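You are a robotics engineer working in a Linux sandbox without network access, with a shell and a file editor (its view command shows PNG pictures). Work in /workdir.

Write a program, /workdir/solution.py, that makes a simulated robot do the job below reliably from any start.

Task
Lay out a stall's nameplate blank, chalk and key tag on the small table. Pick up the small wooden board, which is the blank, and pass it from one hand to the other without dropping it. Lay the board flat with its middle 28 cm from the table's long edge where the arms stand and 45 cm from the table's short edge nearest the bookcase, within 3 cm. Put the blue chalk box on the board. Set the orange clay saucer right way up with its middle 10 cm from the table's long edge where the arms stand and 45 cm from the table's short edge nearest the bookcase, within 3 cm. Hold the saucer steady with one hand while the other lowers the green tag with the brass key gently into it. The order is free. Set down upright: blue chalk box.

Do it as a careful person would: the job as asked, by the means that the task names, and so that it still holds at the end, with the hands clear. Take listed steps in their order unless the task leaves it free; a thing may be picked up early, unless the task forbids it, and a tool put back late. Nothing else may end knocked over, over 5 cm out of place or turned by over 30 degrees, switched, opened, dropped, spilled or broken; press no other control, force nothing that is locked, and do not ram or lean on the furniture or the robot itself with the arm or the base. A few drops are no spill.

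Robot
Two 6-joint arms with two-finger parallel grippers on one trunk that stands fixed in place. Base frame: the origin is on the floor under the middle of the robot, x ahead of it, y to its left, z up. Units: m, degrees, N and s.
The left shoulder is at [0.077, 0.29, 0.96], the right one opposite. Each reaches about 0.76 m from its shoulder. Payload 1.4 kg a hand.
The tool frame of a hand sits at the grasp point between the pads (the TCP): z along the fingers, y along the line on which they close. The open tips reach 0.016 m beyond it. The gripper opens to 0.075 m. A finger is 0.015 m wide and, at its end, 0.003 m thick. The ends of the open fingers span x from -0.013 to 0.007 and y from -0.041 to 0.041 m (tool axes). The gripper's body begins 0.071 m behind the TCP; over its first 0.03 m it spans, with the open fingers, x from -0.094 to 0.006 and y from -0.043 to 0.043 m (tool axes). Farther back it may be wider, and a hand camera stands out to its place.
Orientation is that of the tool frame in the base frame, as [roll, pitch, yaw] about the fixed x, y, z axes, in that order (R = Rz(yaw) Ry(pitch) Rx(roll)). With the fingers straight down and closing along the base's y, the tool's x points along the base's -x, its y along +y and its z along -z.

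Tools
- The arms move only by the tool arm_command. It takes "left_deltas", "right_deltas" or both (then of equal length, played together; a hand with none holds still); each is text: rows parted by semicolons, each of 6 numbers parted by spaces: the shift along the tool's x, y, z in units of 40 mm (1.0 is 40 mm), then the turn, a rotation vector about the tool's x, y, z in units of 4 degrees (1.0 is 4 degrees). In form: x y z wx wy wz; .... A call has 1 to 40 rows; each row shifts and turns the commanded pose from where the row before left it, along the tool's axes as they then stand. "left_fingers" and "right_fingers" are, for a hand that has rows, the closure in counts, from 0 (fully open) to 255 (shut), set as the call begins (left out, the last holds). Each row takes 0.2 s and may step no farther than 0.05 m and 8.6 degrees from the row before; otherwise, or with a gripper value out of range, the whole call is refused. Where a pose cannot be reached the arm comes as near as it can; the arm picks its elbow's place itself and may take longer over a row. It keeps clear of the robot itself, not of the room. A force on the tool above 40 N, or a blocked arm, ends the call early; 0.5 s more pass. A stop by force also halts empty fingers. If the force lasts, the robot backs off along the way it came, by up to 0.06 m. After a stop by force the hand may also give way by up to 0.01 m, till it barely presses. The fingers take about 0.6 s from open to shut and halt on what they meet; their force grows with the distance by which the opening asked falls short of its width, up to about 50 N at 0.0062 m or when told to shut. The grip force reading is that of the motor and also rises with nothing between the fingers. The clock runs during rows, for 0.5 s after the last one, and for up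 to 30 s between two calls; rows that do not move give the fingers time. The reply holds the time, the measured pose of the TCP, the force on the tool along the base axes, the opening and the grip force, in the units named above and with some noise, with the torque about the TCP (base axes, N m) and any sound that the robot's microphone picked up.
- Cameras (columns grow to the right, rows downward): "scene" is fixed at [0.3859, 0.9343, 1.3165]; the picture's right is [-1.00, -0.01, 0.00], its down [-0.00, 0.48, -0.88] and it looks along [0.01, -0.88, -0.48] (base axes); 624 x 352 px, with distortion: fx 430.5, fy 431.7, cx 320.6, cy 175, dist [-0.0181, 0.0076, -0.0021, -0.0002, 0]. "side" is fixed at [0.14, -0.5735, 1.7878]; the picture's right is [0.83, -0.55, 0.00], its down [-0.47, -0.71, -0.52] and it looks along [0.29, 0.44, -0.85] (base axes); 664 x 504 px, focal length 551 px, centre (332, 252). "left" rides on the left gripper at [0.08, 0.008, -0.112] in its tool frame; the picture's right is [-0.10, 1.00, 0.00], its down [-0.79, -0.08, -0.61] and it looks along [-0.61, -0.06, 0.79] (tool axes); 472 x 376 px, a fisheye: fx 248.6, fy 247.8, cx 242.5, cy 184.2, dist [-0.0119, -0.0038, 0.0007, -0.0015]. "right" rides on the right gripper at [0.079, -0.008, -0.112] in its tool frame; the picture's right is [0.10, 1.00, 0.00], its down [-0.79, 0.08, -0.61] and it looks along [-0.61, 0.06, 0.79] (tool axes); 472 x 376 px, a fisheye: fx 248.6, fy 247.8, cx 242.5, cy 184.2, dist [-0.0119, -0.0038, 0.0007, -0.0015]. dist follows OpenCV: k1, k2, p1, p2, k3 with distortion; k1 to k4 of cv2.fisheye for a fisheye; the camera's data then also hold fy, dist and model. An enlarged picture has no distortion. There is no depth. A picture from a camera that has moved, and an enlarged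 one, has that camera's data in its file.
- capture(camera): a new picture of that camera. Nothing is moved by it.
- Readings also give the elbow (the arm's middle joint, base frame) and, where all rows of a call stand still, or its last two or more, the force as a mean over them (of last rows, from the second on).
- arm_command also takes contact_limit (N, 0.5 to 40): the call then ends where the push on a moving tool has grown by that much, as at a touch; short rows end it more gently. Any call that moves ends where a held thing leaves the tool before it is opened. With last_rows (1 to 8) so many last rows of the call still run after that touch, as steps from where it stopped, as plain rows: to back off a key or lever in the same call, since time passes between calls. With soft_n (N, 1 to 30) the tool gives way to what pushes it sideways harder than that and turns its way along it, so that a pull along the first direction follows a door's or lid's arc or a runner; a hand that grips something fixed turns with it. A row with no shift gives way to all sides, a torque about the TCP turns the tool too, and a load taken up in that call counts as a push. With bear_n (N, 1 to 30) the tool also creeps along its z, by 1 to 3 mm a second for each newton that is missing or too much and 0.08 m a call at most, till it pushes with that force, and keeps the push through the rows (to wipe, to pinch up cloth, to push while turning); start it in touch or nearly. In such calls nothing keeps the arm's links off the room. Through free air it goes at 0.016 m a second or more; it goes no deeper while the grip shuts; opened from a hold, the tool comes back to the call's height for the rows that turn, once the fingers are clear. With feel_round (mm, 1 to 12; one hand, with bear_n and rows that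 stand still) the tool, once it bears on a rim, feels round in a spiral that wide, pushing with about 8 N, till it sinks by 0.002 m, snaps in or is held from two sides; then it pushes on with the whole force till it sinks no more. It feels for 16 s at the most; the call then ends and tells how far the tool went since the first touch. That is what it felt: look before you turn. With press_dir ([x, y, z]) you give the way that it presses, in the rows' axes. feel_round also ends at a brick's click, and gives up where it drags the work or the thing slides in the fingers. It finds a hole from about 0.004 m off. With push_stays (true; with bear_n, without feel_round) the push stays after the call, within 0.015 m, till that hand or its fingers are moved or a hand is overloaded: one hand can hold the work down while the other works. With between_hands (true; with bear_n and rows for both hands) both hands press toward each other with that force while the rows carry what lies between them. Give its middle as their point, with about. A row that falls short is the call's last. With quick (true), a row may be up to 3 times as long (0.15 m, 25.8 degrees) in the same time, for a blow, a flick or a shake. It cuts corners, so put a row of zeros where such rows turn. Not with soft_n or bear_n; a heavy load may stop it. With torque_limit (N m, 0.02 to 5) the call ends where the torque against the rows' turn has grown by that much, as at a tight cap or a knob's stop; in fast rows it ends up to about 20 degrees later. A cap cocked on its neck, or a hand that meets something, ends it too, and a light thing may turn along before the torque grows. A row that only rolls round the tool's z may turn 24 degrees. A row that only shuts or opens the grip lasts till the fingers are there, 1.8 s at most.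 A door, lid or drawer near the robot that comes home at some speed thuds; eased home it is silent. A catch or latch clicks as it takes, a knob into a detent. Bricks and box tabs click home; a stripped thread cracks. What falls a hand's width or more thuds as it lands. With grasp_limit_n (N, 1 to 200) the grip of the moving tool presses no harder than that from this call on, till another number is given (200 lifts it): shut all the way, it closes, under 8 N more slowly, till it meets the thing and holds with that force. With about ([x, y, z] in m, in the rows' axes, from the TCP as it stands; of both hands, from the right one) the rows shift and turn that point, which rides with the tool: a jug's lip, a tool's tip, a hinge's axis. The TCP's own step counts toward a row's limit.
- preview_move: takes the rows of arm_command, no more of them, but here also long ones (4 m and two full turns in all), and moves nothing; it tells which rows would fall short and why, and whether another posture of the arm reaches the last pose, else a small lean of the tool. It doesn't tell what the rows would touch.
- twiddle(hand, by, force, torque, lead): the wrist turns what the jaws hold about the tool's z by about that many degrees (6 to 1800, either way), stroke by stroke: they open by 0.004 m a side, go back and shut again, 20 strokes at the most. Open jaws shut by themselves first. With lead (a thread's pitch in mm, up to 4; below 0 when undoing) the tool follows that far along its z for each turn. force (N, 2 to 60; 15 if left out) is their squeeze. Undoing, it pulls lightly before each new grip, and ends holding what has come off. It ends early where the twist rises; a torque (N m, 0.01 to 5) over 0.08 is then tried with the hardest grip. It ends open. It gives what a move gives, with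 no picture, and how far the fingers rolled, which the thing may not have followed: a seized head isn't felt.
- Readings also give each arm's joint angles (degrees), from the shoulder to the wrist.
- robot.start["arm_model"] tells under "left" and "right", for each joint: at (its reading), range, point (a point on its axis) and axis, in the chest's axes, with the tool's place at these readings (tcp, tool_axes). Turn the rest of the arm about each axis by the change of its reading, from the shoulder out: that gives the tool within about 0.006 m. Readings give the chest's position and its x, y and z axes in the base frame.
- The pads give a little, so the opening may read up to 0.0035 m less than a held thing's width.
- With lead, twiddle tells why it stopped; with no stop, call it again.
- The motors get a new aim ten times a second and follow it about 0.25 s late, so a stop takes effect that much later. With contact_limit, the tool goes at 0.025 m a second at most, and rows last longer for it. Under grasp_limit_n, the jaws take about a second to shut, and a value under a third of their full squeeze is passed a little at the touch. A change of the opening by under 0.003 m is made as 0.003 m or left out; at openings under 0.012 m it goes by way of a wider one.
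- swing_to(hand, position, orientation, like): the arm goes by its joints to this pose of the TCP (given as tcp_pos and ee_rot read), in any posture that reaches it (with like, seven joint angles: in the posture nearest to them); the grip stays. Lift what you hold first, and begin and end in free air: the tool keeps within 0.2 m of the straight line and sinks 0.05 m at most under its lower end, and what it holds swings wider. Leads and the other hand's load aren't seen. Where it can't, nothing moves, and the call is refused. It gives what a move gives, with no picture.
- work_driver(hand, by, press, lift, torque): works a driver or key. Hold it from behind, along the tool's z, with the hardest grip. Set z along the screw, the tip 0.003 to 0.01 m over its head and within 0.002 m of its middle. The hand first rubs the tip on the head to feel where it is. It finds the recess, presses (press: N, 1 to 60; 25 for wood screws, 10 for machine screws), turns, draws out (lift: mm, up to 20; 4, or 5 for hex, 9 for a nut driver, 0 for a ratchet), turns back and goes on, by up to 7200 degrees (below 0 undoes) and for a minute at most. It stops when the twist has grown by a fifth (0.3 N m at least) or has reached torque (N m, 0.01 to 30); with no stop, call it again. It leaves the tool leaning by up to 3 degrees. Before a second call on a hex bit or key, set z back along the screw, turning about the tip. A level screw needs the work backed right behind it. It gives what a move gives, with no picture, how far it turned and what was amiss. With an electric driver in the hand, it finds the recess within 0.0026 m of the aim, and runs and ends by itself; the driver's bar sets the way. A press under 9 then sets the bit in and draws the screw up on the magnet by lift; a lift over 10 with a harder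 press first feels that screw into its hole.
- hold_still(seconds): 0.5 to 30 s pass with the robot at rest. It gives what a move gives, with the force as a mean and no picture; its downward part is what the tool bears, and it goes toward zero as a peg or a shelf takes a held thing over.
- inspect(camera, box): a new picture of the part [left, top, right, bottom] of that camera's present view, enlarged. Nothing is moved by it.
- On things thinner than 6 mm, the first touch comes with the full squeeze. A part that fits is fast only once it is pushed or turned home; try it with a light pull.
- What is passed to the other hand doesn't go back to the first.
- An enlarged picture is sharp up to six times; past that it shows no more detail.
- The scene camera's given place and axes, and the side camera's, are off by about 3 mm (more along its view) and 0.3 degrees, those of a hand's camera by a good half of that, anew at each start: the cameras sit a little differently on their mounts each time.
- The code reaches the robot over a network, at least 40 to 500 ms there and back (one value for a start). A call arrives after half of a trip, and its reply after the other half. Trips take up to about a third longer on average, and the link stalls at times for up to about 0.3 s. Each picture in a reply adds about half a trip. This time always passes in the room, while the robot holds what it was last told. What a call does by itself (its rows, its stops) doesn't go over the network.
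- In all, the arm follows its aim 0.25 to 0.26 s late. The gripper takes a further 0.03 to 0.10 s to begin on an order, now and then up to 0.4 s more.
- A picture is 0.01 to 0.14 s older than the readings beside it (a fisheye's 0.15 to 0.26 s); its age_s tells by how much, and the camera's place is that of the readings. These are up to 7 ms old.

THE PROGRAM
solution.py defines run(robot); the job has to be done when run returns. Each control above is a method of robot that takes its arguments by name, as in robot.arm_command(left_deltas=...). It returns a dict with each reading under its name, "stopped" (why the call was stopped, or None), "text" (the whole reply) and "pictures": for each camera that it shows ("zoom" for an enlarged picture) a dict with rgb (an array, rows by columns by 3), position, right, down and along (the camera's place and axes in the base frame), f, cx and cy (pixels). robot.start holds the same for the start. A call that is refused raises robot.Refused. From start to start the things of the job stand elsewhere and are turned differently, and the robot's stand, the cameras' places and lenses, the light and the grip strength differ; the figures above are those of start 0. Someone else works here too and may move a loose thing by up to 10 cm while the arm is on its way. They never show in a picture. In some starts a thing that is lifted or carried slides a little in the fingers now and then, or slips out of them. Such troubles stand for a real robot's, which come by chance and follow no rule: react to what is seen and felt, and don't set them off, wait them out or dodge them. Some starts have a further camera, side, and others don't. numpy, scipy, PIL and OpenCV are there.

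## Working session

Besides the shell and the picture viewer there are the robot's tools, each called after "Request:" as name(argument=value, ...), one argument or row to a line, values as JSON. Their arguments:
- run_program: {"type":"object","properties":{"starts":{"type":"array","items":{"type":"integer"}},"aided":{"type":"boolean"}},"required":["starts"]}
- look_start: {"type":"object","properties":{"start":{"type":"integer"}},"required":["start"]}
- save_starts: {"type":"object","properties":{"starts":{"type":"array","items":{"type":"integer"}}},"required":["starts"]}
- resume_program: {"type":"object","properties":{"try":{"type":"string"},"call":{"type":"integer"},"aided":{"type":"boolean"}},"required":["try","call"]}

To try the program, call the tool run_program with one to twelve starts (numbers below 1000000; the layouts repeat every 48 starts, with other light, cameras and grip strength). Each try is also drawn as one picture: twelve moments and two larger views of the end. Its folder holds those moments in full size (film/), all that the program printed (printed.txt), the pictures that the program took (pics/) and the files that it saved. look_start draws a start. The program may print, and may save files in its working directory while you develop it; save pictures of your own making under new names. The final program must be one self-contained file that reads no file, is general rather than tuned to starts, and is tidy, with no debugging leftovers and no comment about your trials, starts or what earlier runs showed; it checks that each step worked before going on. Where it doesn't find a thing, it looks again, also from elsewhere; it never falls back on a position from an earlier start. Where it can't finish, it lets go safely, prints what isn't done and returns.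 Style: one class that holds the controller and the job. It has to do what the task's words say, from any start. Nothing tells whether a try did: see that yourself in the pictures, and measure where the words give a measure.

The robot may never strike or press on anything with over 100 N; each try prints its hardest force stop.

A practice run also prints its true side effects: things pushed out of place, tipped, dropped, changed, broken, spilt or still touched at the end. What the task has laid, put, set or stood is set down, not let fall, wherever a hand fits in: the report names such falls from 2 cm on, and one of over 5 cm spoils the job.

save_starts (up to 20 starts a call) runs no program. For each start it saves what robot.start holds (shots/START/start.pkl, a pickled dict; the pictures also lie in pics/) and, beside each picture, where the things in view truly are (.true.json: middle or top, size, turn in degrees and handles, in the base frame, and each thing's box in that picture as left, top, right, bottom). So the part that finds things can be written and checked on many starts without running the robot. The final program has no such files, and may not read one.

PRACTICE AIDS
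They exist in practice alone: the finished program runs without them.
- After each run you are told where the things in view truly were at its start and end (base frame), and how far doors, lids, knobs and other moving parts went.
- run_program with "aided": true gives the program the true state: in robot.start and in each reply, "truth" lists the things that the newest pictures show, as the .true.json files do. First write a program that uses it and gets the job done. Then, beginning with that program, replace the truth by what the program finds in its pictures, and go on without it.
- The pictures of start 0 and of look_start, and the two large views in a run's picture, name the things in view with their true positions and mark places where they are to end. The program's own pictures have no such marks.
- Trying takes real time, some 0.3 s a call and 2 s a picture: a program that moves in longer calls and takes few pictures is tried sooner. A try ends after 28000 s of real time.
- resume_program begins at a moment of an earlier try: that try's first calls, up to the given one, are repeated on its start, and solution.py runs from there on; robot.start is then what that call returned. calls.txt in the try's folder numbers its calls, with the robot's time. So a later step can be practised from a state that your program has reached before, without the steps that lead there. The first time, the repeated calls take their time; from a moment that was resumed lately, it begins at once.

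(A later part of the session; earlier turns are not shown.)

```bash
cd /workdir && sed -n 520,960p solution.py
```

```text
        return doubt - doubt @ tips.T @ np.linalg.solve(tips @ doubt @ tips.T + 0.007 ** 2 * np.eye(3), tips @ doubt)

    # ---- The room ----

    def pose(self, kind):
        for hand, (name, in_tool) in self.held.items():
            if name == kind:
                return self.tool(hand) @ in_tool
        if kind not in self.things:
            raise RuntimeError(f"the {kind} is not to be seen")
        return self.things[kind]

    def holder(self, kind):
        return next((hand for hand, (name, _) in self.held.items() if name == kind), None)

    def goal(self, kind):
        """The table's frame has x away from the arms' edge; 45 cm along is its middle from either short edge."""
        depth, height = {"board": (0.28, BOARD[2]), "saucer": (0.10, SAUCER_HEIGHT)}[kind]
        return self.things["table"] @ shift(depth - TABLE[0] / 2, 0.45 - TABLE[1] / 2, height / 2)

    def shapes(self, kind, pose):
        if kind == "mug":
            handles = [(shift(*pose[:3, 3]) @ turn(2, way) @ shift(0.056, 0, 0.005), np.array([0.022, 0.008, 0.036]))
                       for way in self.handle_ways]
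            return [(pose, np.array([MUG_RADIUS, MUG_HEIGHT / 2]) + 0.004)] + handles
        if kind == "tag":
            return [(pose, TAG / 2), (pose @ shift(0.056, -0.006, -0.005), np.array([0.03, 0.022, 0.002]))]
        half = {"board": BOARD / 2, "chalk": CHALK / 2, "saucer": np.array([SAUCER_RIM, SAUCER_HEIGHT / 2])}
        return [(pose, half[kind])]

    def solids(self, skip=()):
        """The arms' stand and post, the wall, the bookcase, and the things that are not skipped."""
        table = self.things["table"]
        solids = [(shift(*STAND[0]), STAND[1]), (shift(-0.03, 0, 1.3), np.array([0.04, 0.45])),
                  (table @ shift(0.82), np.array([0.5, 2, 2])), (table @ shift(0.15, -1.1), np.array([0.19, 0.5, 1]))]
        solids += [(shift(*ARM_BASE[hand]), np.array([0.055, 0.08])) for hand in HANDS]
        for kind in self.things:
            if kind != "table" and kind not in skip:
                solids += self.shapes(kind, self.pose(kind))
        return solids

    def balls(self, hand, joints=None, opening=None, bias=None):
        """An arm as balls: 14 of the links, the fingers from their tips on, the gripper's body, 4 of the camera."""
        frames = self.true_frames(hand, self.joints(hand) if joints is None else joints, bias)
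        parts = link_balls() + (hand_balls(self.width(hand) if opening is None else opening),)
        return np.concatenate([carry_balls(pose, part) for pose, part in zip(frames, parts)], -2)

    def idle_balls(self, hand):
        """An arm while the other one works: at rest, or where it is if it holds something."""
        return self.balls(hand, None if hand in self.held else self.REST[hand])

    def free_hands(self):
        return [hand for hand in HANDS if hand not in self.held]

    # ---- Seeing ----

    def develop(self, camera, picture):
        view = dict(picture, camera=camera, maps=colour_maps(picture, self.wood[camera]))
        view["soft"] = cv2.split(19 * np.sqrt(cv2.GaussianBlur(picture["rgb"].astype(np.float32), (0, 0), 0.7) + 6))
        view["pose"] = self.tool(camera) @ self.mount[camera] if camera in HANDS else self.cameras[camera]
        view["arms"] = np.vstack([self.balls(h)[:-4 if h == camera else None] + [0, 0, 0, 0.005] for h in HANDS])
        return view

    def close_ups(self, point, radius):
        """Enlarged pictures about a point from those fixed cameras that have it in view."""
        views = []
        for camera in self.fixed:
            lens = self.robot.start["pictures"][camera]
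            local = apply(inverse(self.cameras[camera]), point[None])[0]
            size, middle = np.array(lens["rgb"].shape[1::-1]), pixels(lens, local)
            half = size * np.clip(radius * lens["f"] / norm(local) / size[1], 1 / 12, 0.5)
            if (middle > 0).all() and (middle < size).all():
                middle = np.clip(middle, half, size - half)
                reply = self.robot.inspect(camera=camera, box=[int(v) for v in np.r_[middle - half, middle + half]])
                views.append(self.develop(camera, reply["pictures"]["zoom"]))
        return views

    def cover(self, view, kind):
        """A test for points (in the camera's frame) that the robot or another thing hides."""
        solids = self.solids((kind, "tag") + (("saucer", "board") if kind in ("tag", "chalk") else ()))
        solids = [solid for solid in solids if solid[1].max() < 1]
        if kind in ("tag", "chalk") and "board" in self.things and self.pose("board")[2, 3] > TABLE_Z + 0.03:
            solids += self.shapes("board", self.pose("board"))
        return lambda points: hidden(apply(view["pose"], points), view["pose"][:3, 3], view["arms"], solids)

    @staticmethod
    def probe(view, layer, points):
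        return sample(view["maps"][layer], pixels(view, apply(inverse(view["pose"]), points)))

    def find_table(self, pictures):
        """Find the table in all cameras and align the fixed ones with it."""
        cell = 0.01
        xs, ys = np.arange(-0.3, 1.3, cell), np.arange(-1.1, 1.1, cell)
        plane = np.stack(grid(xs, ys, [TABLE_Z]), -1)
        ahead = plane[(plane[:, 0] > 0.2) & (norm(plane[:, :2]) < 0.9)][::5]
        self.wood = {name: wood_tint(picture, ahead) for name, picture in pictures.items()}
        views = [self.develop(name, picture) for name, picture in pictures.items()]
        votes = sum(np.nan_to_num(self.probe(v, "table", plane) - 0.3) * (1 if v["camera"] in self.fixed else 0.3)
                    for v in views).reshape(len(xs), -1).astype(np.float32)
        around = np.stack(grid(np.arange(-60, 61) * cell, np.arange(-60, 61) * cell, [0]), -1)
        best = (-np.inf, None)
        for yaw in np.arange(-80, 81, 2) * DEG:
            inside = (np.abs(apply(turn(2, -yaw), around)[:, :2]) < TABLE[:2] / 2 + 1e-4).all(1)
            score = cv2.filter2D(votes, -1, inside.reshape(121, 121) / inside.sum(), borderType=cv2.BORDER_CONSTANT)
            if score.max() > best[0]:
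                best = (score.max(), shift(*plane[score.argmax()]) @ turn(2, yaw))
        table = self.things["table"] = best[1]
        sightings, spread = [], [0.05, 0.05, 1e-4, 1e-4, 1e-4, 0.1]
        for view in views:
            pivot = self.tool(view["camera"]) if view["camera"] in HANDS else view["pose"]
            sightings.append((view, "table", lambda x, at=len(spread), pivot=pivot, back=inverse(view["pose"]) @ pivot:
                              back @ inverse(nudged(pivot, x[at:at + 6])) @ nudged(table, x[:6]),
                              self.cover(view, "table")))
            spread += [0.005] * 3 + [3 * DEG] * 3 if view["camera"] in HANDS else [0.003] * 3 + [0.25 * DEG] * 3
        x, _, shares = fit_outlines(sightings, np.diag(np.square(spread)), (34, 24, 14, 8, 5, 4))
        if shares[:, 1].max() < 0.25:
            return False
        self.things["table"] = nudged(table, x[:6])
        for view, step in zip(views, x[6:].reshape(-1, 6)):
            if view["camera"] in self.fixed:
                self.cameras[view["camera"]] = nudged(view["pose"], step)
        top = apply(self.things["table"], np.stack(grid(np.linspace(-.3, .3, 30), np.linspace(-.44, .44, 44), [0]), -1))
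        self.wood = {name: wood_tint(picture, top) for name, picture in pictures.items()}
        return True

    def ground(self, kind, point):
        """Height of what would carry a small thing at this point."""
        for name, rise in (("saucer", SAUCER_FLOOR), ("board", BOARD[2])):
            if kind not in (name, "mug", "board") and name in self.things and self.pose(name)[2, 3] < TABLE_Z + 0.025:
                solid = self.shapes(name, self.pose(name))[0]
                if solid_distance(np.r_[point[:2], solid[0][2, 3]], solid) < 0:
                    return TABLE_Z + rise
        return TABLE_Z

    def in_saucer(self, kind):
        return not self.holder(kind) and self.ground(kind, self.pose(kind)[:3, 3]) == TABLE_Z + SAUCER_FLOOR

    def filled(self, kind, pose, views):
        """The share of a thing's inside that shows its colour, or that of what belongs on it."""
        layers = {"saucer": ("saucer", "tag"), "board": ("board", "chalk")}.get(kind, (kind,))
        fill = []
        for view in views:
            points = apply(pose, lit_points(view, kind, pose))
            inner = np.vstack([s * points + (1 - s) * points.mean(0) for s in (0.2, 0.45, 0.7)])
            clear = ~self.cover(view, kind)(apply(inverse(view["pose"]), inner))
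            fill.extend(sum(self.probe(view, layer, inner) for layer in layers)[clear])
        return np.nansum(np.minimum(fill, 1)) / max(np.isfinite(fill).sum(), 1)

    def match(self, kind, guess, views):
        """Fit a thing to the views, each of which may be a little off: its pose, and how well that fits (0 to 1)."""
        def place(index, x):
            return inverse(views[index]["pose"]) @ nudged(guess, x[:6] + np.r_[x[6 + 3 * index:][:3], 0, 0, 0])

        sightings = [(v, kind, functools.partial(place, i), self.cover(v, kind)) for i, v in enumerate(views)]
        scale = max(v["f"] / norm(guess[:3, 3] - v["pose"][:3, 3]) for v in views)
        reaches = [int(np.clip(scale * r, 4, 40)) for r in (0.025, 0.018, 0.012, 0.007, 0.004, 0.003)]
        spin = 1e-4 if kind in ("saucer", "mug") else 0.6
        slack = 0.005 if kind == "mug" else 0.03
        offsets = np.repeat([0.004 if v["camera"] in HANDS else 0.002 for v in views], 3)
        x, _, shares = fit_outlines(sightings, np.diag(np.r_[slack, slack, [1e-4] * 3, spin, offsets] ** 2), reaches)
        pose = nudged(guess, x[:6])
        return pose, shares[:, 1].sum() / max(shares[:, 0].sum(), 0.5) * ramp(self.filled(kind, pose, views), 0.1, 0.8)

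    def best_match(self, kind, guesses, views):
        return max((self.match(kind, guess, views) for guess in guesses), key=lambda found: found[1])

    def resting(self, kind, point, yaw, stance):
        return shift(point[0], point[1], self.ground(kind, point)) @ turn(2, yaw) @ stance

    def levelled(self, kind, pose):
        """The resting pose that is nearest to a pose."""
        poses = [self.resting(kind, pose[:3, 3], heading(pose), stance) for stance in self.stances(kind)]
        return min(poses, key=lambda level: norm(between(pose, level)))

    def stances(self, kind):
        """The ways a thing may rest: its pose over the point that carries it."""
        if kind == "board":
            return [shift(z=MUG_HEIGHT) @ rolled(kind, 0), rolled(kind, 0)]
        return [rolled(kind, quarter * np.pi / 2) for quarter in range(4 if kind == "chalk" else 1)]

    def search(self, kind, views):
        """Look for a thing all over the table: its best pose and how well that matches."""
        cell = 0.005
        xs, ys = np.arange(-0.34, 0.32, cell), np.arange(-0.47, 0.47, cell)
        plane = apply(self.things["table"], np.stack(grid(xs, ys, [0]), -1))
        size = np.ptp(body_points(kind), axis=0)[:2]
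        yaws = [0] if kind in ("saucer", "mug") else heading(self.things["table"]) + np.arange(4) * np.pi / 4
        best = (None, 0.0)
        for stance in self.stances(kind)[:2 if kind == "board" else 1]:
            layer = "blue" if kind == "chalk" else kind
            votes = sum(np.nan_to_num(self.probe(v, layer, plane + stance[:3, 3])) for v in views)
            if kind == "chalk":
                votes = votes + 0.2 * np.fmin.reduce([self.probe(v, kind, plane + stance[:3, 3]) for v in views])
            votes = ndimage.gaussian_filter(np.nan_to_num(votes).reshape(len(xs), -1), size.mean() / 4 / cell,
                                            mode="constant").ravel()
            for _ in range(3):
                peak = plane[votes.argmax()]
                if votes.max() < 0.08 or best[1] > 0.7:
                    break
                votes[norm(plane - peak) < size.max() * 0.7] = 0
                pose, score = self.best_match(kind, [self.resting(kind, peak, yaw, stance) for yaw in yaws], views)
                if 0.05 < score < 0.8:
                    near = [pose @ shift(*size * way) for way in ((0, 0), (0.25, 0), (-0.25, 0), (0, 0.3), (0, -0.3))]
                    best = max(best, self.best_match(kind, near, views), key=lambda found: found[1])
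                best = max(best, (pose, score), key=lambda found: found[1])
        return best

    def key_side(self, pose, views):
        """Above zero if the tag's green lug, ring and key are at the pose's +x end."""
        lug = np.stack(grid([0.0275, 0.029, 0.0305], np.linspace(-0.006, 0.006, 7), [-0.002]), -1)
        ring = np.stack(grid(np.linspace(0.036, 0.08, 23), np.linspace(-0.02, 0.02, 21), [-0.005]), -1)
        total = 0.0
        for view in views:
            span = view["f"] / norm(pose[:3, 3] - view["pose"][:3, 3])
            light = tints(view["rgb"])[..., 2]
            view["maps"]["detail"] = np.abs(cv2.GaussianBlur(light, (0, 0), max(0.0005 * span, 0.3))
                                            - cv2.GaussianBlur(light, (0, 0), max(0.002 * span, 1.2)))
            for sign, end in ((1, pose), (-1, pose @ turn(2, np.pi))):
                for layer, points, gain in (("tag", lug, 1), ("detail", ring, 12)):
                    points = apply(end, points)
                    clear = ~self.cover(view, "tag")(apply(inverse(view["pose"]), points))
                    total += sign * gain * np.mean(np.nan_to_num(self.probe(view, layer, points)) * clear)
        return total

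    def print_misfit(self, pose, view):
        """The share of the chalk box's faces, hidden or glaring parts aside, whose print belies this pose."""
        view["maps"]["ink"] = np.log(view["soft"][2] / view["soft"][0])
        misfit, weight = [0.2], [1e-4]
        for quarter, (low, high) in enumerate(CHALK_BANDS):
            breadth, depth = np.roll(CHALK[1:], quarter)
            face = pose @ turn(0, quarter * np.pi / 2) @ shift(z=depth / 2)
            eye = (inverse(face) @ view["pose"])[:3, 3]
            across = np.linspace(-0.4, 0.4, 24) * breadth
            points = apply(face, np.stack(grid(np.linspace(-0.048, 0.048, 33), across, [0]), -1))
            clear = ~self.cover(view, "chalk")(apply(inverse(view["pose"]), points))
            ink = np.where(clear, self.probe(view, "ink", points), np.nan).reshape(-1, len(across))
            ink = ink[ink.max(1) > 0.15]
            if len(ink) > 12 and eye[2] > 0.25 * norm(eye):
                pale = np.percentile(1 - ink / ink.max(1, keepdims=True), 35, axis=0)
                pale = ramp((pale - pale.min()) / max(np.ptp(pale), 0.4), 0.4, 0.7)
                misfit.append(np.mean(np.abs(pale - ((low < across) & (across < high)))))
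                weight.append(breadth * eye[2] / norm(eye))
        return np.average(misfit, weights=weight)

    def chalk_stance(self, view):
        """The chalk box's pose with that face up which its outline and print show; in doubt it stands upright."""
        pose, best = self.pose("chalk"), (-np.inf, None)
        for stance, favour in zip(self.stances("chalk"), (0.15, 0, 0, 0)):
            guess = self.resting("chalk", pose[:3, 3], heading(pose), stance)
            guesses = [guess @ shift(along) for along in (0, -0.012, 0.012)]
            fit, score = self.best_match("chalk", guesses, [view])
            merit = favour + score - min(self.print_misfit(fit @ turn(2, yaw), view) for yaw in (0, np.pi))
            if favour + score > 0.6 and merit > best[0]:
                best = (merit, fit)
        if best[1] is None:
            raise RuntimeError("the chalk is not where it was")
        return best[1]

    def find_handle(self, views):
        """The ways in which the mug's handle may point, likeliest first: not where bare table or bare wall shows."""
        ways, arc = heading(self.things["table"]) + np.arange(24) * 15 * DEG, np.linspace(-0.9, 0.9, 7)
        bow = np.c_[0.04 + 0.031 * np.cos(arc), 0 * arc, 0.028 * np.sin(arc)]
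        body = self.things["mug"], np.array([MUG_RADIUS, MUG_HEIGHT / 2])
        points = apply(shift(*body[0][:3, 3]) @ turn(2, ways), bow).reshape(-1, 3)
        bare = []
        for view in views:
            span = view["f"] / norm(body[0][:3, 3] - view["pose"][:3, 3])
            light = tints(view["rgb"])[..., 2] - self.wood[view["camera"]][2]
            wide, near = int(0.018 * span) + 3, int(0.012 * span) + 2
            dark = (ndimage.black_tophat(light, wide) > 0.2) | (light < -1)
            streak = ndimage.white_tophat(ndimage.gaussian_filter(light, 0.002 * span), wide) > 0.2
            view["maps"].update(dark=ndimage.maximum_filter(1.0 * dark, near),
                                streak=ndimage.maximum_filter(1.0 * streak, near))
            clear = ~self.cover(view, "mug")(apply(inverse(view["pose"]), points))
            clear &= ~hidden(points, view["pose"][:3, 3], np.zeros((0, 4)), [body])
            table = (self.probe(view, "dark", points) < 0.5) & (self.probe(view, "table", points) > 0.3)
            wall = (self.probe(view, "streak", points) < 0.5) & (self.probe(view, "mug", points) > 0.9)
            bare.append((clear * (table + 0.7 * wall)).reshape(len(ways), -1).mean(1))
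        bare = ndimage.uniform_filter1d(np.max(bare, 0), 3, mode="wrap")
        possible = ndimage.minimum_filter1d(bare, 3, mode="wrap") < bare.min() + 0.38
        return ways[possible][np.argsort(ndimage.uniform_filter1d(bare, 5, mode="wrap")[possible])]

    def find_mug(self, views):
        """The mug stands under the raised board, or else where it stood or near there."""
        carries = "board" in self.things and not self.holder("board") and self.pose("board")[2, 3] > TABLE_Z + 0.05
        if not carries and "mug" not in self.things:
            return
        guess = self.levelled("mug", self.things["board" if carries else "mug"])
        pose, score = self.match("mug", guess, views)
        if score < 0.4 and not carries and not self.held:
            around = np.linspace(-0.09, 0.09, 7)
            pose = max(shift(*grid(around, around)) @ guess, key=lambda spot: self.filled("mug", spot, views))
            pose, score = self.match("mug", self.match("mug", pose, views)[0], views)
        self.things["mug"] = pose if score > 0.4 and norm(between(guess, pose)[:3]) > 0.02 else guess
        if not self.held:
            self.handle_ways = self.find_handle(views)

    def locate(self, kind, views):
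        """Bring a thing's pose up to date; it is forgotten only if its place is in sight and it isn't there."""
        old = self.levelled(kind, self.things[kind]) if kind in self.things else None
        pose, score = (None, 0.0) if old is None else self.match(kind, old, views)
        if score < 0.65:
            if kind == "tag" and self.tag_lowered and old is not None and self.filled(kind, old, views) > 0.2:
                return
            pose, score = max((pose, score), self.search(kind, views), key=lambda found: found[1])
        if score < 0.4:
            if old is not None and self.filled(kind, old, views) > 0.45:
                self.things[kind] = old
            elif old is not None and any(self.in_sight(view, kind, old) > 0.6 for view in views):
                del self.things[kind]
            return
        moved = np.inf if old is None else norm(between(old, pose)[:2])
        if kind == "chalk" and moved > 0.015:
            self.chalk_in_doubt |= self.passed
        elif kind == "tag" and moved > 0.008:
            near = self.close_ups(pose[:3, 3], 0.08) + [view for view in views if view["camera"] in HANDS]
            pose, _ = self.best_match(kind, pose @ turn(2, np.arange(3) * np.pi / 3), near)
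            pose = pose if self.key_side(pose, near) > 0 else pose @ turn(2, np.pi)
        elif kind == "tag" or kind == "chalk" and old[2, 2] < 0.9:
            pose = old
        self.things[kind] = pose

    def in_sight(self, view, kind, pose):
        points = apply(pose, body_points(kind))
        clear = ~self.cover(view, kind)(apply(inverse(view["pose"]), points))
        return np.mean(clear & np.isfinite(self.probe(view, kind, points)))

    def survey(self, pictures=None):
        """Find all loose things anew, with the fixed cameras and those of the free hands."""
        views = []
        for camera in self.fixed + self.free_hands():
            picture = (pictures or self.robot.capture(camera=camera)["pictures"])[camera]
            if camera in HANDS:
                self.look(camera, picture=picture)
            views.append(self.develop(camera, picture))
        for kind in ("board", "mug", "saucer", "chalk", "tag"):
            if kind == "mug":
                self.find_mug(views)
            elif not self.holder(kind):
                self.locate(kind, views)
        return views

    def leeway(self, hand, kind, target):
        """How far a thing may lie from where it is believed: in tool axes if this hand holds it, else base axes."""
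        if kind == "table":
            return [5e-4, 5e-4, 1e-4, 1e-4, 1e-4, 1e-3]
        if self.holder(kind) == hand and kind == "tag":
            return [0.004, 0.002, 0.002, 0.02, 0.02, 0.1]
        if self.holder(kind) == hand:
            return [0.005, 0.002, 0.005, 0.05, 0.06 if kind == "board" else 0.15, 0.05]
        if self.holder(kind):
            return [0.005, 0.005, 0.005, 0.04, 0.04, 0.05]
        slack = 0.003 if kind != target else 0.005 if kind == "board" else 0.012
        spin = {"saucer": 1e-4, "board": 0.04, "tag": 0.2, "chalk": 0.2 if kind == target else 0.04}[kind]
        return [slack, slack, 5e-4, 1e-4, 1e-4, spin]

    def look(self, hand, target=None, picture=None):
        """Fit the hand's true pose and the things to a picture of its camera; tells if the target is there.

        A hand's camera sees the board edge on, so for the board the fixed cameras join in.
        """
        joints = self.joints(hand)
        keep = np.ones(27)
        keep[18:24] = 0.9 * self.nearness(hand, joints)
        self.bias[hand][18:24] *= self.nearness(hand, joints)
        self.doubt[hand] = self.doubt[hand] * np.outer(keep, keep) + np.diag((1 - keep ** 2) * self.PLAY ** 2)
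        self.seen_at[hand] = joints
        view = self.latest = self.develop(hand, picture or self.robot.capture(camera=hand)["pictures"][hand])
        tool, slopes = self.tool(hand), self.sensitivity(hand)
        before = slopes @ self.doubt[hand] @ slopes.T
        poses = {kind: self.pose(kind) for kind in self.things if kind != "mug"}
        kinds = [k for k in poses if k in ("table", target) or self.in_sight(view, k, poses[k]) > 0.2]
        afar = self.close_ups(poses["board"][:3, 3], 0.15) if target == "board" else []
        back = inverse(self.mount[hand])

        def in_tool(kind, x):
            step = x[6 * kinds.index(kind) + 6 + 3 * len(afar):][:6]
            if self.holder(kind) == hand:
                return nudged(np.eye(4), step) @ self.held[hand][1]
            return inverse(nudged(tool, x[:6])) @ nudged(poses[kind], step)

        def from_afar(index, x):
            camera = nudged(afar[index]["pose"], np.r_[x[6 + 3 * index:][:3], 0, 0, 0])
            return inverse(camera) @ nudged(tool, x[:6]) @ in_tool(target, x)

        for last in (False, True):
            slack = np.concatenate([[0.003] * 3 * len(afar)] + [self.leeway(hand, k, target) for k in kinds])
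            sightings = [(view, k, lambda x, k=k: back @ in_tool(k, x), self.cover(view, k)) for k in kinds]
            sightings += [(v, target, functools.partial(from_afar, i), self.cover(v, target))
                          for i, v in enumerate(afar) if target in kinds]
            spread = linalg.block_diag(before, np.diag(slack ** 2))
            x, after, shares = fit_outlines(sightings, spread, (34, 24, 14, 8, 5, 5))
            totals = [shares[[sighting[1] == k for sighting in sightings]].sum(0) for k in kinds]
            found = [k for k, (seen, good) in zip(kinds, totals) if good > max(0.4 * seen, 0.1) or k == "table"]
            if last or found == kinds:
                break
            kinds = found
        if x[:6] @ np.linalg.solve(before, x[:6]) < 50:
            gain = self.doubt[hand] @ slopes.T @ np.linalg.inv(before)
            self.bias[hand] += gain @ x[:6]
            self.doubt[hand] -= gain @ (before - after[:6, :6]) @ gain.T
        view["pose"] = self.tool(hand) @ self.mount[hand]
        if target in found:
            self.things[target] = self.tool(hand) @ in_tool(target, x)
            holder = self.holder(target)
            if holder:
                self.held[holder] = (target, inverse(self.tool(holder)) @ self.things[target])
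        return target in found

    # ---- Judging poses ----

    def clearance(self, hand, joints, opening, load=None, skip=(), other=None):
        """Room around an arm and its load (kind, pose in the tool). Fingers and load may come down to the table."""
        balls = self.balls(hand, joints, opening)
        height = balls[..., 2] - balls[..., 3] - TABLE_Z
        gap = np.minimum(np.delete(height, np.s_[14:36], -1).min(-1) * 1.5 + 0.004, height.min(-1) * 10 + 0.05)
        gap = np.minimum(gap, ball_gap(balls[..., 14:, :], balls[..., :9, :]) - 0.02)
        as_read = self.balls(hand, joints, opening, np.zeros(27))[..., 5:, :]
        to_stand = solid_distance(as_read[..., :3], self.solids()[0]) - as_read[..., 3]
        gap = np.minimum(gap, np.minimum(to_stand[..., :9].min(-1) - 0.015, to_stand.min(-1)))
        if load:
            balls = np.concatenate([balls, carry_balls(self.true_frames(hand, joints)[3] @ load[1],
                                                       thing_balls(load[0]))], -2)
            skip = tuple(skip) + (load[0],)
        other = self.balls(OTHER[hand]) if other is None else other.copy()
        other[..., 3] += np.minimum(0.6 * other[..., 3], 0.016) + 0.005
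        gap = np.minimum(gap, ball_gap(balls, other))
        for solid in self.solids(skip):
            gap = np.minimum(gap, (solid_distance(balls[..., 5:, :3], solid) - balls[..., 5:, 3]).min(-1))
        return gap

    def reach_cost(self, hand, tools):
        joints, slack = self.joints_for(hand, tools)
        shun = sum(np.exp(-(norm(joints - posture) / (30 * DEG)) ** 2) for posture in self.troubles[hand])
        return np.where(slack > 2, 1.5 * ramp(slack, 18, 2) ** 2 + shun ** 2, np.inf)

    def cost(self, hand, tools, opening, skip, other, start):
        """Add to start how awkward tool poses are: infinite if out of reach or in collision."""
        cost = start + self.reach_cost(hand, tools)
        fit = np.argwhere(np.isfinite(cost))
        for first in range(0, len(fit), 200):
```

```bash
cd /workdir && sed -n 960,1330p solution.py
```

```text
        for first in range(0, len(fit), 200):
            batch = tuple(fit[first:first + 200].T)
            gap = self.clearance(hand, self.joints_for(hand, tools[batch])[0], opening, None, skip, other)
            tight = 1.5 * ramp(gap, 0.03, 0.002) ** 2 + 3 * ramp(gap, 0.007, 0.002)
            cost[batch] += np.where(gap > 0.002, tight, np.inf)
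        return cost

    # ---- Moving ----

    def send(self, hand, aims, **options):
        """Command the arm through the joint aims, a row each; tells whether it ran to the end."""
        for first in range(0, len(aims), 40):
            part = aims[first:first + 40]
            poses = arm_frames(hand, np.vstack([self.aim[hand], part]))[3]
            steps = inverse(poses[:-1]) @ poses[1:]
            rows = np.c_[steps[:, :3, 3] / 0.04, Rotation.from_matrix(steps[:, :3, :3]).as_rotvec() / (4 * DEG)]
            options[hand + "_deltas"] = "; ".join(" ".join(f"{value:.5f}" for value in row) for row in rows)
            self.reading = self.robot.arm_command(**options)
            self.aim[hand] = part[-1]
            if self.reading["stopped"] or "would meet" in self.reading["text"]:
                self.aim[hand], self.lean[hand], self.trim[hand] = self.joints(hand), np.zeros(6), np.zeros(6)
                return False
        return True

    def anchor(self, hand):
        """Rows count from the commanded pose, which a stop leaves in doubt: command the present pose outright."""
        self.aim[hand], self.lean[hand], self.trim[hand] = self.joints(hand), np.zeros(6), np.zeros(6)
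        self.reading = self.robot.swing_to(hand=hand, position=self.reading[hand + "_tcp_pos"],
                                           orientation=self.reading[hand + "_ee_rot"],
                                           like=self.reading[hand + "_joint angles"])

    def sag(self, hand, joints, force=(0, 0, 0)):
        """How far the joints give under what the hand holds, or under the force that the empty hand exerts."""
        point = np.eye(4)
        if hand in self.held:
            point, force = self.held[hand][1], (0, 0, self.WEIGHT[self.held[hand][0]])
        work = (arm_frames(hand, joints + 1e-4 * np.eye(7, 6))[3] @ point)[:, :3, 3] @ force
        return (work[:6] - work[6]) / 1e-4 / self.STIFFNESS

    def follow(self, hand, path, speed, force=(0, 0, 0)):
        """Run along joint waypoints with a soft start and end, leading each joint by its friction and sag."""
        path = np.vstack([self.joints(hand), path])
        tools = arm_frames(hand, path)[3]
        spin = Rotation.from_matrix((inverse(tools[:-1]) @ tools[1:])[:, :3, :3]).magnitude()
        spin = np.maximum(spin, np.abs(np.diff(path, axis=0)).max(1)) / (np.clip(40 * speed, 2.5, 6.5) * DEG)
        length = np.r_[0, np.cumsum(np.maximum(norm(np.diff(tools[:, :3, 3], axis=0)) / (0.2 * speed), spin) + 1e-9)]
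        count = np.arange(int(length[-1]) + 3) + 0.5
        pace = np.cumsum(np.minimum(np.minimum(count, count[::-1]) / 2, 1))
        strain = self.aim[hand] - path[0] - self.DEAD_BAND * self.lean[hand]
        aims, last = [], path[0]
        for at, blend in zip(pace / pace[-1] * length[-1], ramp(count, -0.5, 2.5)):
            joints = np.array([np.interp(at, length, column) for column in path.T])
            self.lean[hand] = np.clip(self.lean[hand] + np.clip((joints - last) / (0.2 * DEG), -1, 1), -1, 1)
            lead = (1 - blend) * strain + blend * (self.sag(hand, joints, force) + self.trim[hand])
            aims.append(joints + self.DEAD_BAND * self.lean[hand] + lead)
            last = joints
        arrived = self.send(hand, np.array(aims))
        self.check_holds()
        if not arrived:
            raise RuntimeError(f"the {hand} arm was stopped: {self.reading['stopped'] or 'too near the robot itself'}")

    def ease_off(self, hand):
        """Relax an arm whose hand bears down on something; tells if it did."""
        if self.reading[hand + "_force"][2] < 10:
            return False
        self.send(hand, np.linspace(self.aim[hand], self.joints(hand), 4)[1:3])
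        self.trim[hand] = np.zeros(6)
        return True

    def settle(self, hand, pose, tolerance=0.002):
        """Work off what the soft joints have left of a move."""
        target = np.clip(self.joints_for(hand, pose)[0], JOINT_LOW, JOINT_HIGH)
        for last in (False, False, False, True):
            miss = between(self.read_tool(hand), arm_frames(hand, target)[3])
            if self.ease_off(hand) or last or (norm(miss[:3]) < tolerance and norm(miss[3:]) < 1.5 * DEG):
                return
            error = np.clip(target - self.joints(hand), -1.5 * DEG, 1.5 * DEG)
            lean = np.where(np.abs(error) > 0.1 * DEG, np.sign(error), self.lean[hand])
            step = 0.9 * error + 0.6 * self.DEAD_BAND * (lean - self.lean[hand])
            extra = self.aim[hand] + step - target - self.DEAD_BAND * lean - self.sag(hand, target)
            self.lean[hand], self.trim[hand] = lean, np.clip(extra / 2, -DEG, DEG)
            self.send(hand, self.aim[hand] + np.outer([0.5, 1], step))
            self.check_holds()

    def slide(self, hand, pose, speed=0.06, force=(0, 0, 0)):
        """Move the tool straight to a pose nearby."""
        start = self.tool(hand)
        line = np.array([nudged(start, between(start, pose) * part) for part in np.linspace(0.125, 1, 8)])
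        joints = self.joints_for(hand, line)[0]
        if joint_slack(joints).min() < -6:
            raise RuntimeError(f"a short move is out of the {hand} arm's reach")
        self.follow(hand, np.clip(joints, JOINT_LOW, JOINT_HIGH), speed, force)

    def route(self, hand, goal):
        """A clear joint path to the goal: direct, or by way of raised or random postures."""
        start, load = self.joints(hand), self.held.get(hand)

        def raised(joints, rise):
            lifted = arm_joints(hand, shift(z=rise) @ arm_frames(hand, joints)[3])
            return np.clip(lifted, JOINT_LOW + [0, 0, 0.15, 0.03, 0, 0], JOINT_HIGH - [0, 0, 0, 0.03, 0, 0])

        def room(path):
            gap = self.clearance(hand, path, self.width(hand), load)
            tools = self.true_frames(hand, path)[3]
            low = carry_balls(tools @ load[1], thing_balls(load[0])) if load else carry_balls(tools, hand_balls(OPEN))
            return np.minimum(gap, (low[..., 2] - low[..., 3]).min(-1) - TABLE_Z + 0.005), tools

        ends, (first, final) = room(np.array([start, goal]))
        rises = (0, 0.04, 0.09, 0.16)
        vias = [(raised(start, a), raised(goal, b)) for a, b in itertools.product(rises, rises)]
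        for _ in range(260):
            parts, up = np.sort(self.random.uniform(-0.3, 1.3, (2, 6)).clip(0, 1), 0), self.random.uniform(0, 0.22, 2)
            scatter = self.random.normal(0, self.random.uniform(0, 0.3), (2, 6))
            vias.append([raised(start + (goal - start) * p + s, rise) for p, s, rise in zip(parts, scatter, up)])
        best = (np.inf, None, np.inf)
        for tried, via in enumerate(vias):
            if tried in (1, 16, 70) and best[2] < 0.002:
                break
            stops = [start, *via, goal]
            path = np.vstack([np.linspace(a, b, int(np.abs(b - a) @ [30, 30, 22, 14, 12, 8] / 1.5) + 2)
                              for a, b in zip(stops, stops[1:])])
            path[1:-1] = ndimage.uniform_filter1d(path, 3, axis=0)[1:-1]
            gap, tools = room(path)
            need = np.minimum(0.03, np.minimum(*[end - 0.002 + 0.2 * norm(tools[:, :3, 3] - pose[:3, 3])
                                                 for end, pose in zip(ends, (first, final))]))
            lack = max(np.max(need - gap), 0)
            effort = np.abs(np.diff(path, axis=0)).max(1).sum() + 4 * norm(np.diff(tools[:, :3, 3], axis=0)).sum()
            if effort + 400 * lack < best[0]:
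                best = (effort + 400 * lack, path, lack)
        if best[2] > 0.018:
            raise RuntimeError(f"no clear way for the {hand} arm")
        return best[1]

    def travel(self, hand, goal):
        """Go through free air to a tool pose or to joint angles; an arm that ends far off is anchored anew."""
        if goal.shape == (4, 4):
            goal = self.joints_for(hand, goal)[0]
        if joint_slack(goal) < -6:
            raise RuntimeError(f"a pose is out of the {hand} arm's reach")
        goal = np.clip(goal, JOINT_LOW, JOINT_HIGH)
        for _ in range(2):
            if np.abs(goal - self.joints(hand)).max() > 1.5 * DEG:
                self.trim[hand] = self.trim[hand] * 0.6
                self.follow(hand, self.route(hand, goal)[1:], 0.12 if hand in self.held else 0.19)
            if np.abs(goal - self.joints(hand)).max() < 3 * DEG:
                return
            self.anchor(hand)

    def rest(self, *hands):
        for hand in hands:
            if hand not in self.held:
                self.travel(hand, self.REST[hand])

    def opening(self, kind):
        """How wide the fingers open to go round a thing."""
        return TAG[1] + 0.012 if self.in_saucer(kind) else self.JAWS[kind]

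    def jaws(self, hand, opening, rows=2, **options):
        """Set the opening; a stop on force halts the fingers, so they are then told again."""
        options[hand + "_fingers"] = int(round(255 * (1 - min(opening, OPEN) / OPEN)))
        if not any(self.send(hand, np.tile(self.aim[hand], (rows, 1)), **options) for _ in range(3)):
            raise RuntimeError(f"the {hand} fingers are blocked")

    def grips_something(self, hand, kind):
        least, most = self.THICKNESS[kind]
        return least < self.width(hand) < most

    def check_holds(self):
        for hand, (kind, _) in list(self.held.items()):
            if not self.grips_something(hand, kind):
                del self.held[hand], self.things[kind]
                self.chalk_in_doubt |= kind == "chalk"
                raise RuntimeError(f"the {kind} slipped out of the {hand} hand")

    def close_on(self, hand, kind, grip, force):
        """Bring the fingers round a thing, guided by the hand's camera, and close them on it."""
        planned = self.pose(kind)
        self.jaws(hand, self.opening(kind), rows=1)
        self.travel(hand, planned @ grip @ self.STANDOFF)
        for standoff in (self.STANDOFF, shift(z=-0.036), np.eye(4)):
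            if standoff is not self.STANDOFF:
                self.slide(hand, self.pose(kind) @ grip @ standoff)
                self.settle(hand, self.pose(kind) @ grip @ standoff, 0.003)
            seen = self.look(hand, kind) or self.filled(kind, self.pose(kind), [self.latest]) > 0.85
            change = between(planned, self.pose(kind))
            if not seen or norm(change[:3]) > 0.02 or norm(change[3:]) > (35 if kind == "tag" else 15) * DEG:
                raise RuntimeError(f"the {kind} is not where it was")
        self.settle(hand, self.pose(kind) @ grip)
        if norm(between(self.tool(hand), self.pose(kind) @ grip)[:3]) > 0.012:
            raise RuntimeError(f"the {hand} hand did not get to the {kind}")
        self.jaws(hand, 0, rows=6, grasp_limit_n=force)
        if not self.grips_something(hand, kind):
            raise RuntimeError(f"the {hand} hand did not get hold of the {kind}")

    def pick_up(self, hand, kind, grip):
        self.close_on(hand, kind, grip, self.SQUEEZE[kind])
        self.held[hand] = (kind, inverse(seated(kind, grip)))
        if kind == "chalk" and abs(np.abs(self.held[hand][1][1, :3]) @ CHALK - self.width(hand)) > 0.005:
            self.chalk_in_doubt = True
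        self.slide(hand, shift(z=self.HOVER[kind]) @ self.tool(hand))
        self.look(hand, kind)

    def let_go(self, hand, opening):
        """Open the fingers and draw them back along their length."""
        if hand in self.held:
            kind = self.held[hand][0]
            self.things[kind] = self.pose(kind)
            del self.held[hand]
        self.jaws(hand, opening, rows=3)
        self.trim[hand] = np.zeros(6)
        self.slide(hand, self.tool(hand) @ self.STANDOFF)

    def lower(self, hand, tools):
        """Go slowly through the tool poses; tells whether the hand came all the way down."""
        self.slide(hand, tools[0])
        self.settle(hand, tools[0])
        for tool in tools[1:]:
            self.slide(hand, tool, 0.022)
        return self.tool(hand)[2, 3] < tools[-1, 2, 3] + 0.014

    def set_down(self, hand, target, onto=None):
        """Carry the held thing over a target pose, look at what is to carry it, lower it till it stands and let go."""
        kind = self.held[hand][0]
        self.travel(hand, shift(z=self.HOVER[kind]) @ target @ inverse(self.held[hand][1]))
        self.look(hand, kind)
        if onto:
            before = self.pose(onto)
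            if not self.look(hand, onto, self.latest) and self.filled(onto, before, [self.latest]) < 0.5:
                raise RuntimeError(f"the {onto} is not where it was")
            target = shift(*between(before, self.pose(onto))[:2]) @ target
        tools = target @ (self.LOWERING if kind == "tag" else shift(z=[0.01, -0.004])) @ inverse(self.held[hand][1])
        if not any(self.lower(hand, tools) for _ in range(3)) and kind != "tag":
            raise RuntimeError(f"the {kind} does not come down")
        self.ease_off(hand)
        self.let_go(hand, self.width(hand) + (0.011 if kind == "tag" else 0.022 if target[2, 2] > 0.95 else 0.007))

    # ---- Planning ----

    def room_at(self, kind, poses, skip=()):
        """Distance from a thing at each of the poses to the other things."""
        balls = carry_balls(poses, thing_balls(kind))
        return np.min([(solid_distance(balls[..., :3], solid) - balls[..., 3]).min(-1)
                       for solid in self.solids((kind, *skip))], 0)

    def take_cost(self, hand, kind, tools, skip=(), other=None, start=0.0):
        """Cost of approaching, gripping and lifting with the tool at these poses."""
        opening, skip = self.opening(kind), (kind, *skip)
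        cost = start + self.reach_cost(hand, shift(z=self.HOVER[kind]) @ tools) / 3
        cost = self.cost(hand, tools @ self.STANDOFF, opening, skip, other, 2 * cost) / 2
        cost = self.cost(hand, tools, opening, skip, other, cost)
        return self.cost(hand, tools @ shift(z=-0.028), opening, skip, other, 9 * cost) / 9

    def plan_carry(self, kind, targets, penalty=0.0, skip=(), onto=None, hands=None, other=None, limit=np.inf):
        """The cheapest (cost, hand, source pose, grip, target) that brings a thing to one of the targets."""
        best = (np.inf,)
        holder, pose = self.holder(kind), self.pose(kind)
        sources = pose @ turn(2, np.arange(24 if kind == "saucer" else 1) * 15 * DEG)
        under = (*skip, "saucer", "board") if self.ground(kind, pose[:3, 3]) > TABLE_Z else skip
        ways, start = (inverse(self.held[holder][1])[None], np.zeros(1)) if holder else grips(kind)
        if self.in_saucer(kind):
            tips = apply(inverse(self.pose("saucer")) @ pose @ ways, hand_balls(self.opening(kind))[:4, :3])
            room = SAUCER_FOOT - norm(tips[..., :2]).max(-1)
            start = np.where(room > 0, start + 6 * ramp(room, 0.006, 0), np.inf)
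        penalty = penalty + np.zeros(len(targets))
        hopeful, useful = penalty + start.min() < limit, start + penalty.min() < limit
        if not hopeful.any():
            return best
        targets, penalty, ways, start = targets[hopeful], penalty[hopeful], ways[useful], start[useful]
        for hand in [holder] if holder else hands or self.free_hands():
            partner = self.idle_balls(OTHER[hand]) if other is None else other
            take = start[None] if holder else self.take_cost(hand, kind, sources[:, None] @ ways, under, partner, start)
            cost = self.take_cost(hand, kind, targets[:, None] @ seated(kind, ways), (*skip, onto), partner,
                                  take.min(0) + penalty[:, None])
            for stage in self.LOWERING[:3:2] if kind == "tag" else ():
                cost = self.cost(hand, targets[:, None] @ stage @ ways, TAG[1], (kind, onto, *skip), partner,
                                 3 * cost) / 3
            target, way = np.unravel_index(cost.argmin(), cost.shape)
            if cost.min() < best[0]:
                best = (cost.min(), hand, sources[take[:, way].argmin()], ways[way], targets[target])
        return best

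    def laying(self, flat, grip):
        """Tool poses that lay the board: far edge on the table, near edge on the lowered finger, finger drawn out."""
        way = np.arctan2(grip[1, 2], grip[0, 2])
        edge = int(round(way / (np.pi / 2)))
        hinge = turn(2, edge * np.pi / 2) @ shift(BOARD[edge % 2] / 2, 0, -BOARD[2] / 2)
        local = inverse(hinge) @ grip
        touch = hinge @ turn(1, np.arcsin(0.05 / max(0.071 - local[0, 3], 0.12))) @ local
        tip = (grip @ shift(-0.003, 0, 0.013))[:3, 3]
        up = np.sign(grip[2, 1])
        under = shift(tip[0], tip[1], 0.001 - BOARD[2] / 2) @ turn(2, way)
        ramped = (turn(1, 26 * DEG) @ frame(TOOL_AT_ZERO) @ turn(2, up * np.pi / 2)
                  @ shift(0.003, up * (self.LAYING_JAWS / 2 + 0.003), -0.016))
        return flat @ touch, flat @ under @ ramped, flat @ under @ shift(-0.045, 0, 0.003) @ ramped

    def flat_poses(self, offsets):
        """Poses of the board lying on the table, its middle off the goal by these amounts either way."""
        x, y, yaw = grid(offsets, offsets, np.arange(24) * 15 * DEG)
        return self.goal("board") @ shift(x, y) @ turn(2, yaw)

    def laying_costs(self, hand, ways, flats, skip):
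        """The cost of laying the board to each of the poses from each of the grips."""
        balls = carry_balls(flats, thing_balls("board"))
        beside = (solid_distance(balls[..., :3], self.shapes("saucer", self.goal("saucer"))[0]) - balls[..., 3]).min(-1)
        room, local = self.room_at("board", flats, skip), inverse(self.goal("board")) @ flats
        miss = norm(local[:, :2, 3])
        cost = np.where(room > 0.004, 3 * ramp(room, 0.025, 0.004) ** 2 + 1.5 * ramp(beside, 0.05, 0.0) ** 2, np.inf)
        cost = cost + 0.6 * np.abs(np.sin(2 * heading(local))) ** 0.5 + np.minimum(200 * miss, 3 + 30 * miss)
        touch, under, out = np.moveaxis([self.laying(flats, grip) for grip in ways], 1, 0)
        partner = self.balls(OTHER[hand], self.REST[OTHER[hand]])
        cost = 2 * cost + self.reach_cost(hand, shift(z=0.04) @ touch) / 2 + self.reach_cost(hand, out) / 2
        for tools, opening in ((touch, BOARD[2]), (under, self.LAYING_JAWS), (out, self.LAYING_JAWS)):
            cost = self.cost(hand, tools, opening, ("board", *skip), partner, cost)
        return cost / 2

    def plan_laying(self, skip):
        """The cheapest (cost, hand, pose of the board): at the goal, or else as near to it as there is room."""
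        hand, best = self.holder("board"), (np.inf,)
        for offsets in ([-0.008, 0, 0.008], np.linspace(-0.12, 0.12, 9)):
            flats = self.flat_poses(offsets)
            cost = self.laying_costs(hand, inverse(self.held[hand][1])[None], flats, skip)[0]
            if cost.min() < best[0]:
                best = (cost.min(), hand, flats[cost.argmin()])
            if best[0] < 6:
                break
        return best

    def plan_push(self, skip):
        """The cheapest (cost, hand, tool's pose on the board, board's pose after) to slide the lying board."""
        along, side, tilt = grid([-0.05, 0, 0.05], np.arange(12) * 30 * DEG, np.arange(-40, 41, 10) * DEG)
        touch = shift(along, 0, BOARD[2] / 2) @ pinch(side, tilt)
        board, parts, spins = self.pose("board"), np.linspace(0, 1, 5)[:, None], np.arange(-45, 46, 15) * DEG
        x, y = between(board, self.goal("board"))[:2]
        steps = shift(x * parts, y * parts) @ board @ turn(2, spins * parts)
        start = np.where(self.room_at("board", steps[1:], skip).min(0) > 0.005, 3 * np.abs(spins), np.inf)
        best = (np.inf,)
        for hand in self.free_hands():
            cost = self.take_cost(hand, "board", steps[:, :, None] @ touch, skip, self.idle_balls(OTHER[hand]),
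                                  start[:, None] + tilt ** 2 + 20 * np.abs(along)).max(0)
            spin, way = np.unravel_index(cost.argmin(), cost.shape)
            if cost.min() < best[0]:
                best = (cost.min(), hand, touch[way], steps[-1, spin])
        return best

    def plan_pass(self, skip):
        """The cheapest (cost, giver, giver's grip, board's pose at the pass, receiver's grip)."""
        ways, awkward = grips("board")
        x, y, z, yaw = grid([0.38, 0.44, 0.5, 0.56], np.arange(-3, 4) * 0.06, [0.9, 0.96], np.arange(18) * 20 * DEG)
        meetings = shift(x, y, z) @ turn(2, yaw)
        detour = 2 * norm(meetings[:, :3, 3] - self.goal("board")[:3, 3])
        holder, best = self.holder("board"), (np.inf,)
        for giver in [holder] if holder else HANDS:
            taker = OTHER[giver]
            if holder:
                firsts, first_cost = inverse(self.held[holder][1])[None], np.zeros(1)
            else:
                firsts = ways
                first_cost = self.take_cost(giver, "board", self.pose("board") @ ways, skip,
                                            self.idle_balls(taker), awkward)
            if first_cost.min() > best[0] or np.isinf(first_cost.min()):
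                continue
            lays = np.sort(self.laying_costs(taker, ways, self.flat_poses([0]), skip), axis=1)
            second_cost = awkward + 0.6 * lays[:, 0] + 0.4 * np.minimum(lays[:, 1], lays[:, 0] + 5)
            ones, twos = np.argsort(first_cost)[:14], np.argsort(second_cost)[:60]
            give = first_cost[ones, None] + self.reach_cost(giver, meetings @ firsts[ones, None]) + detour
            tools = meetings @ ways[twos, None]
            take = second_cost[twos, None] + sum(self.reach_cost(taker, t) for t in (tools, tools @ self.STANDOFF))
            apart = ball_gap(*[carry_balls(poses, hand_balls(OPEN)) for poses in (firsts[ones, None], ways[twos])])
            total = give[:, None] + take + np.where(apart > 0.03, 2 * ramp(apart, 0.06, 0.03), np.inf)[..., None]
            for pair in np.argsort(total.min(-1), axis=None)[:40]:
                i, j = np.unravel_index(pair, apart.shape)
```

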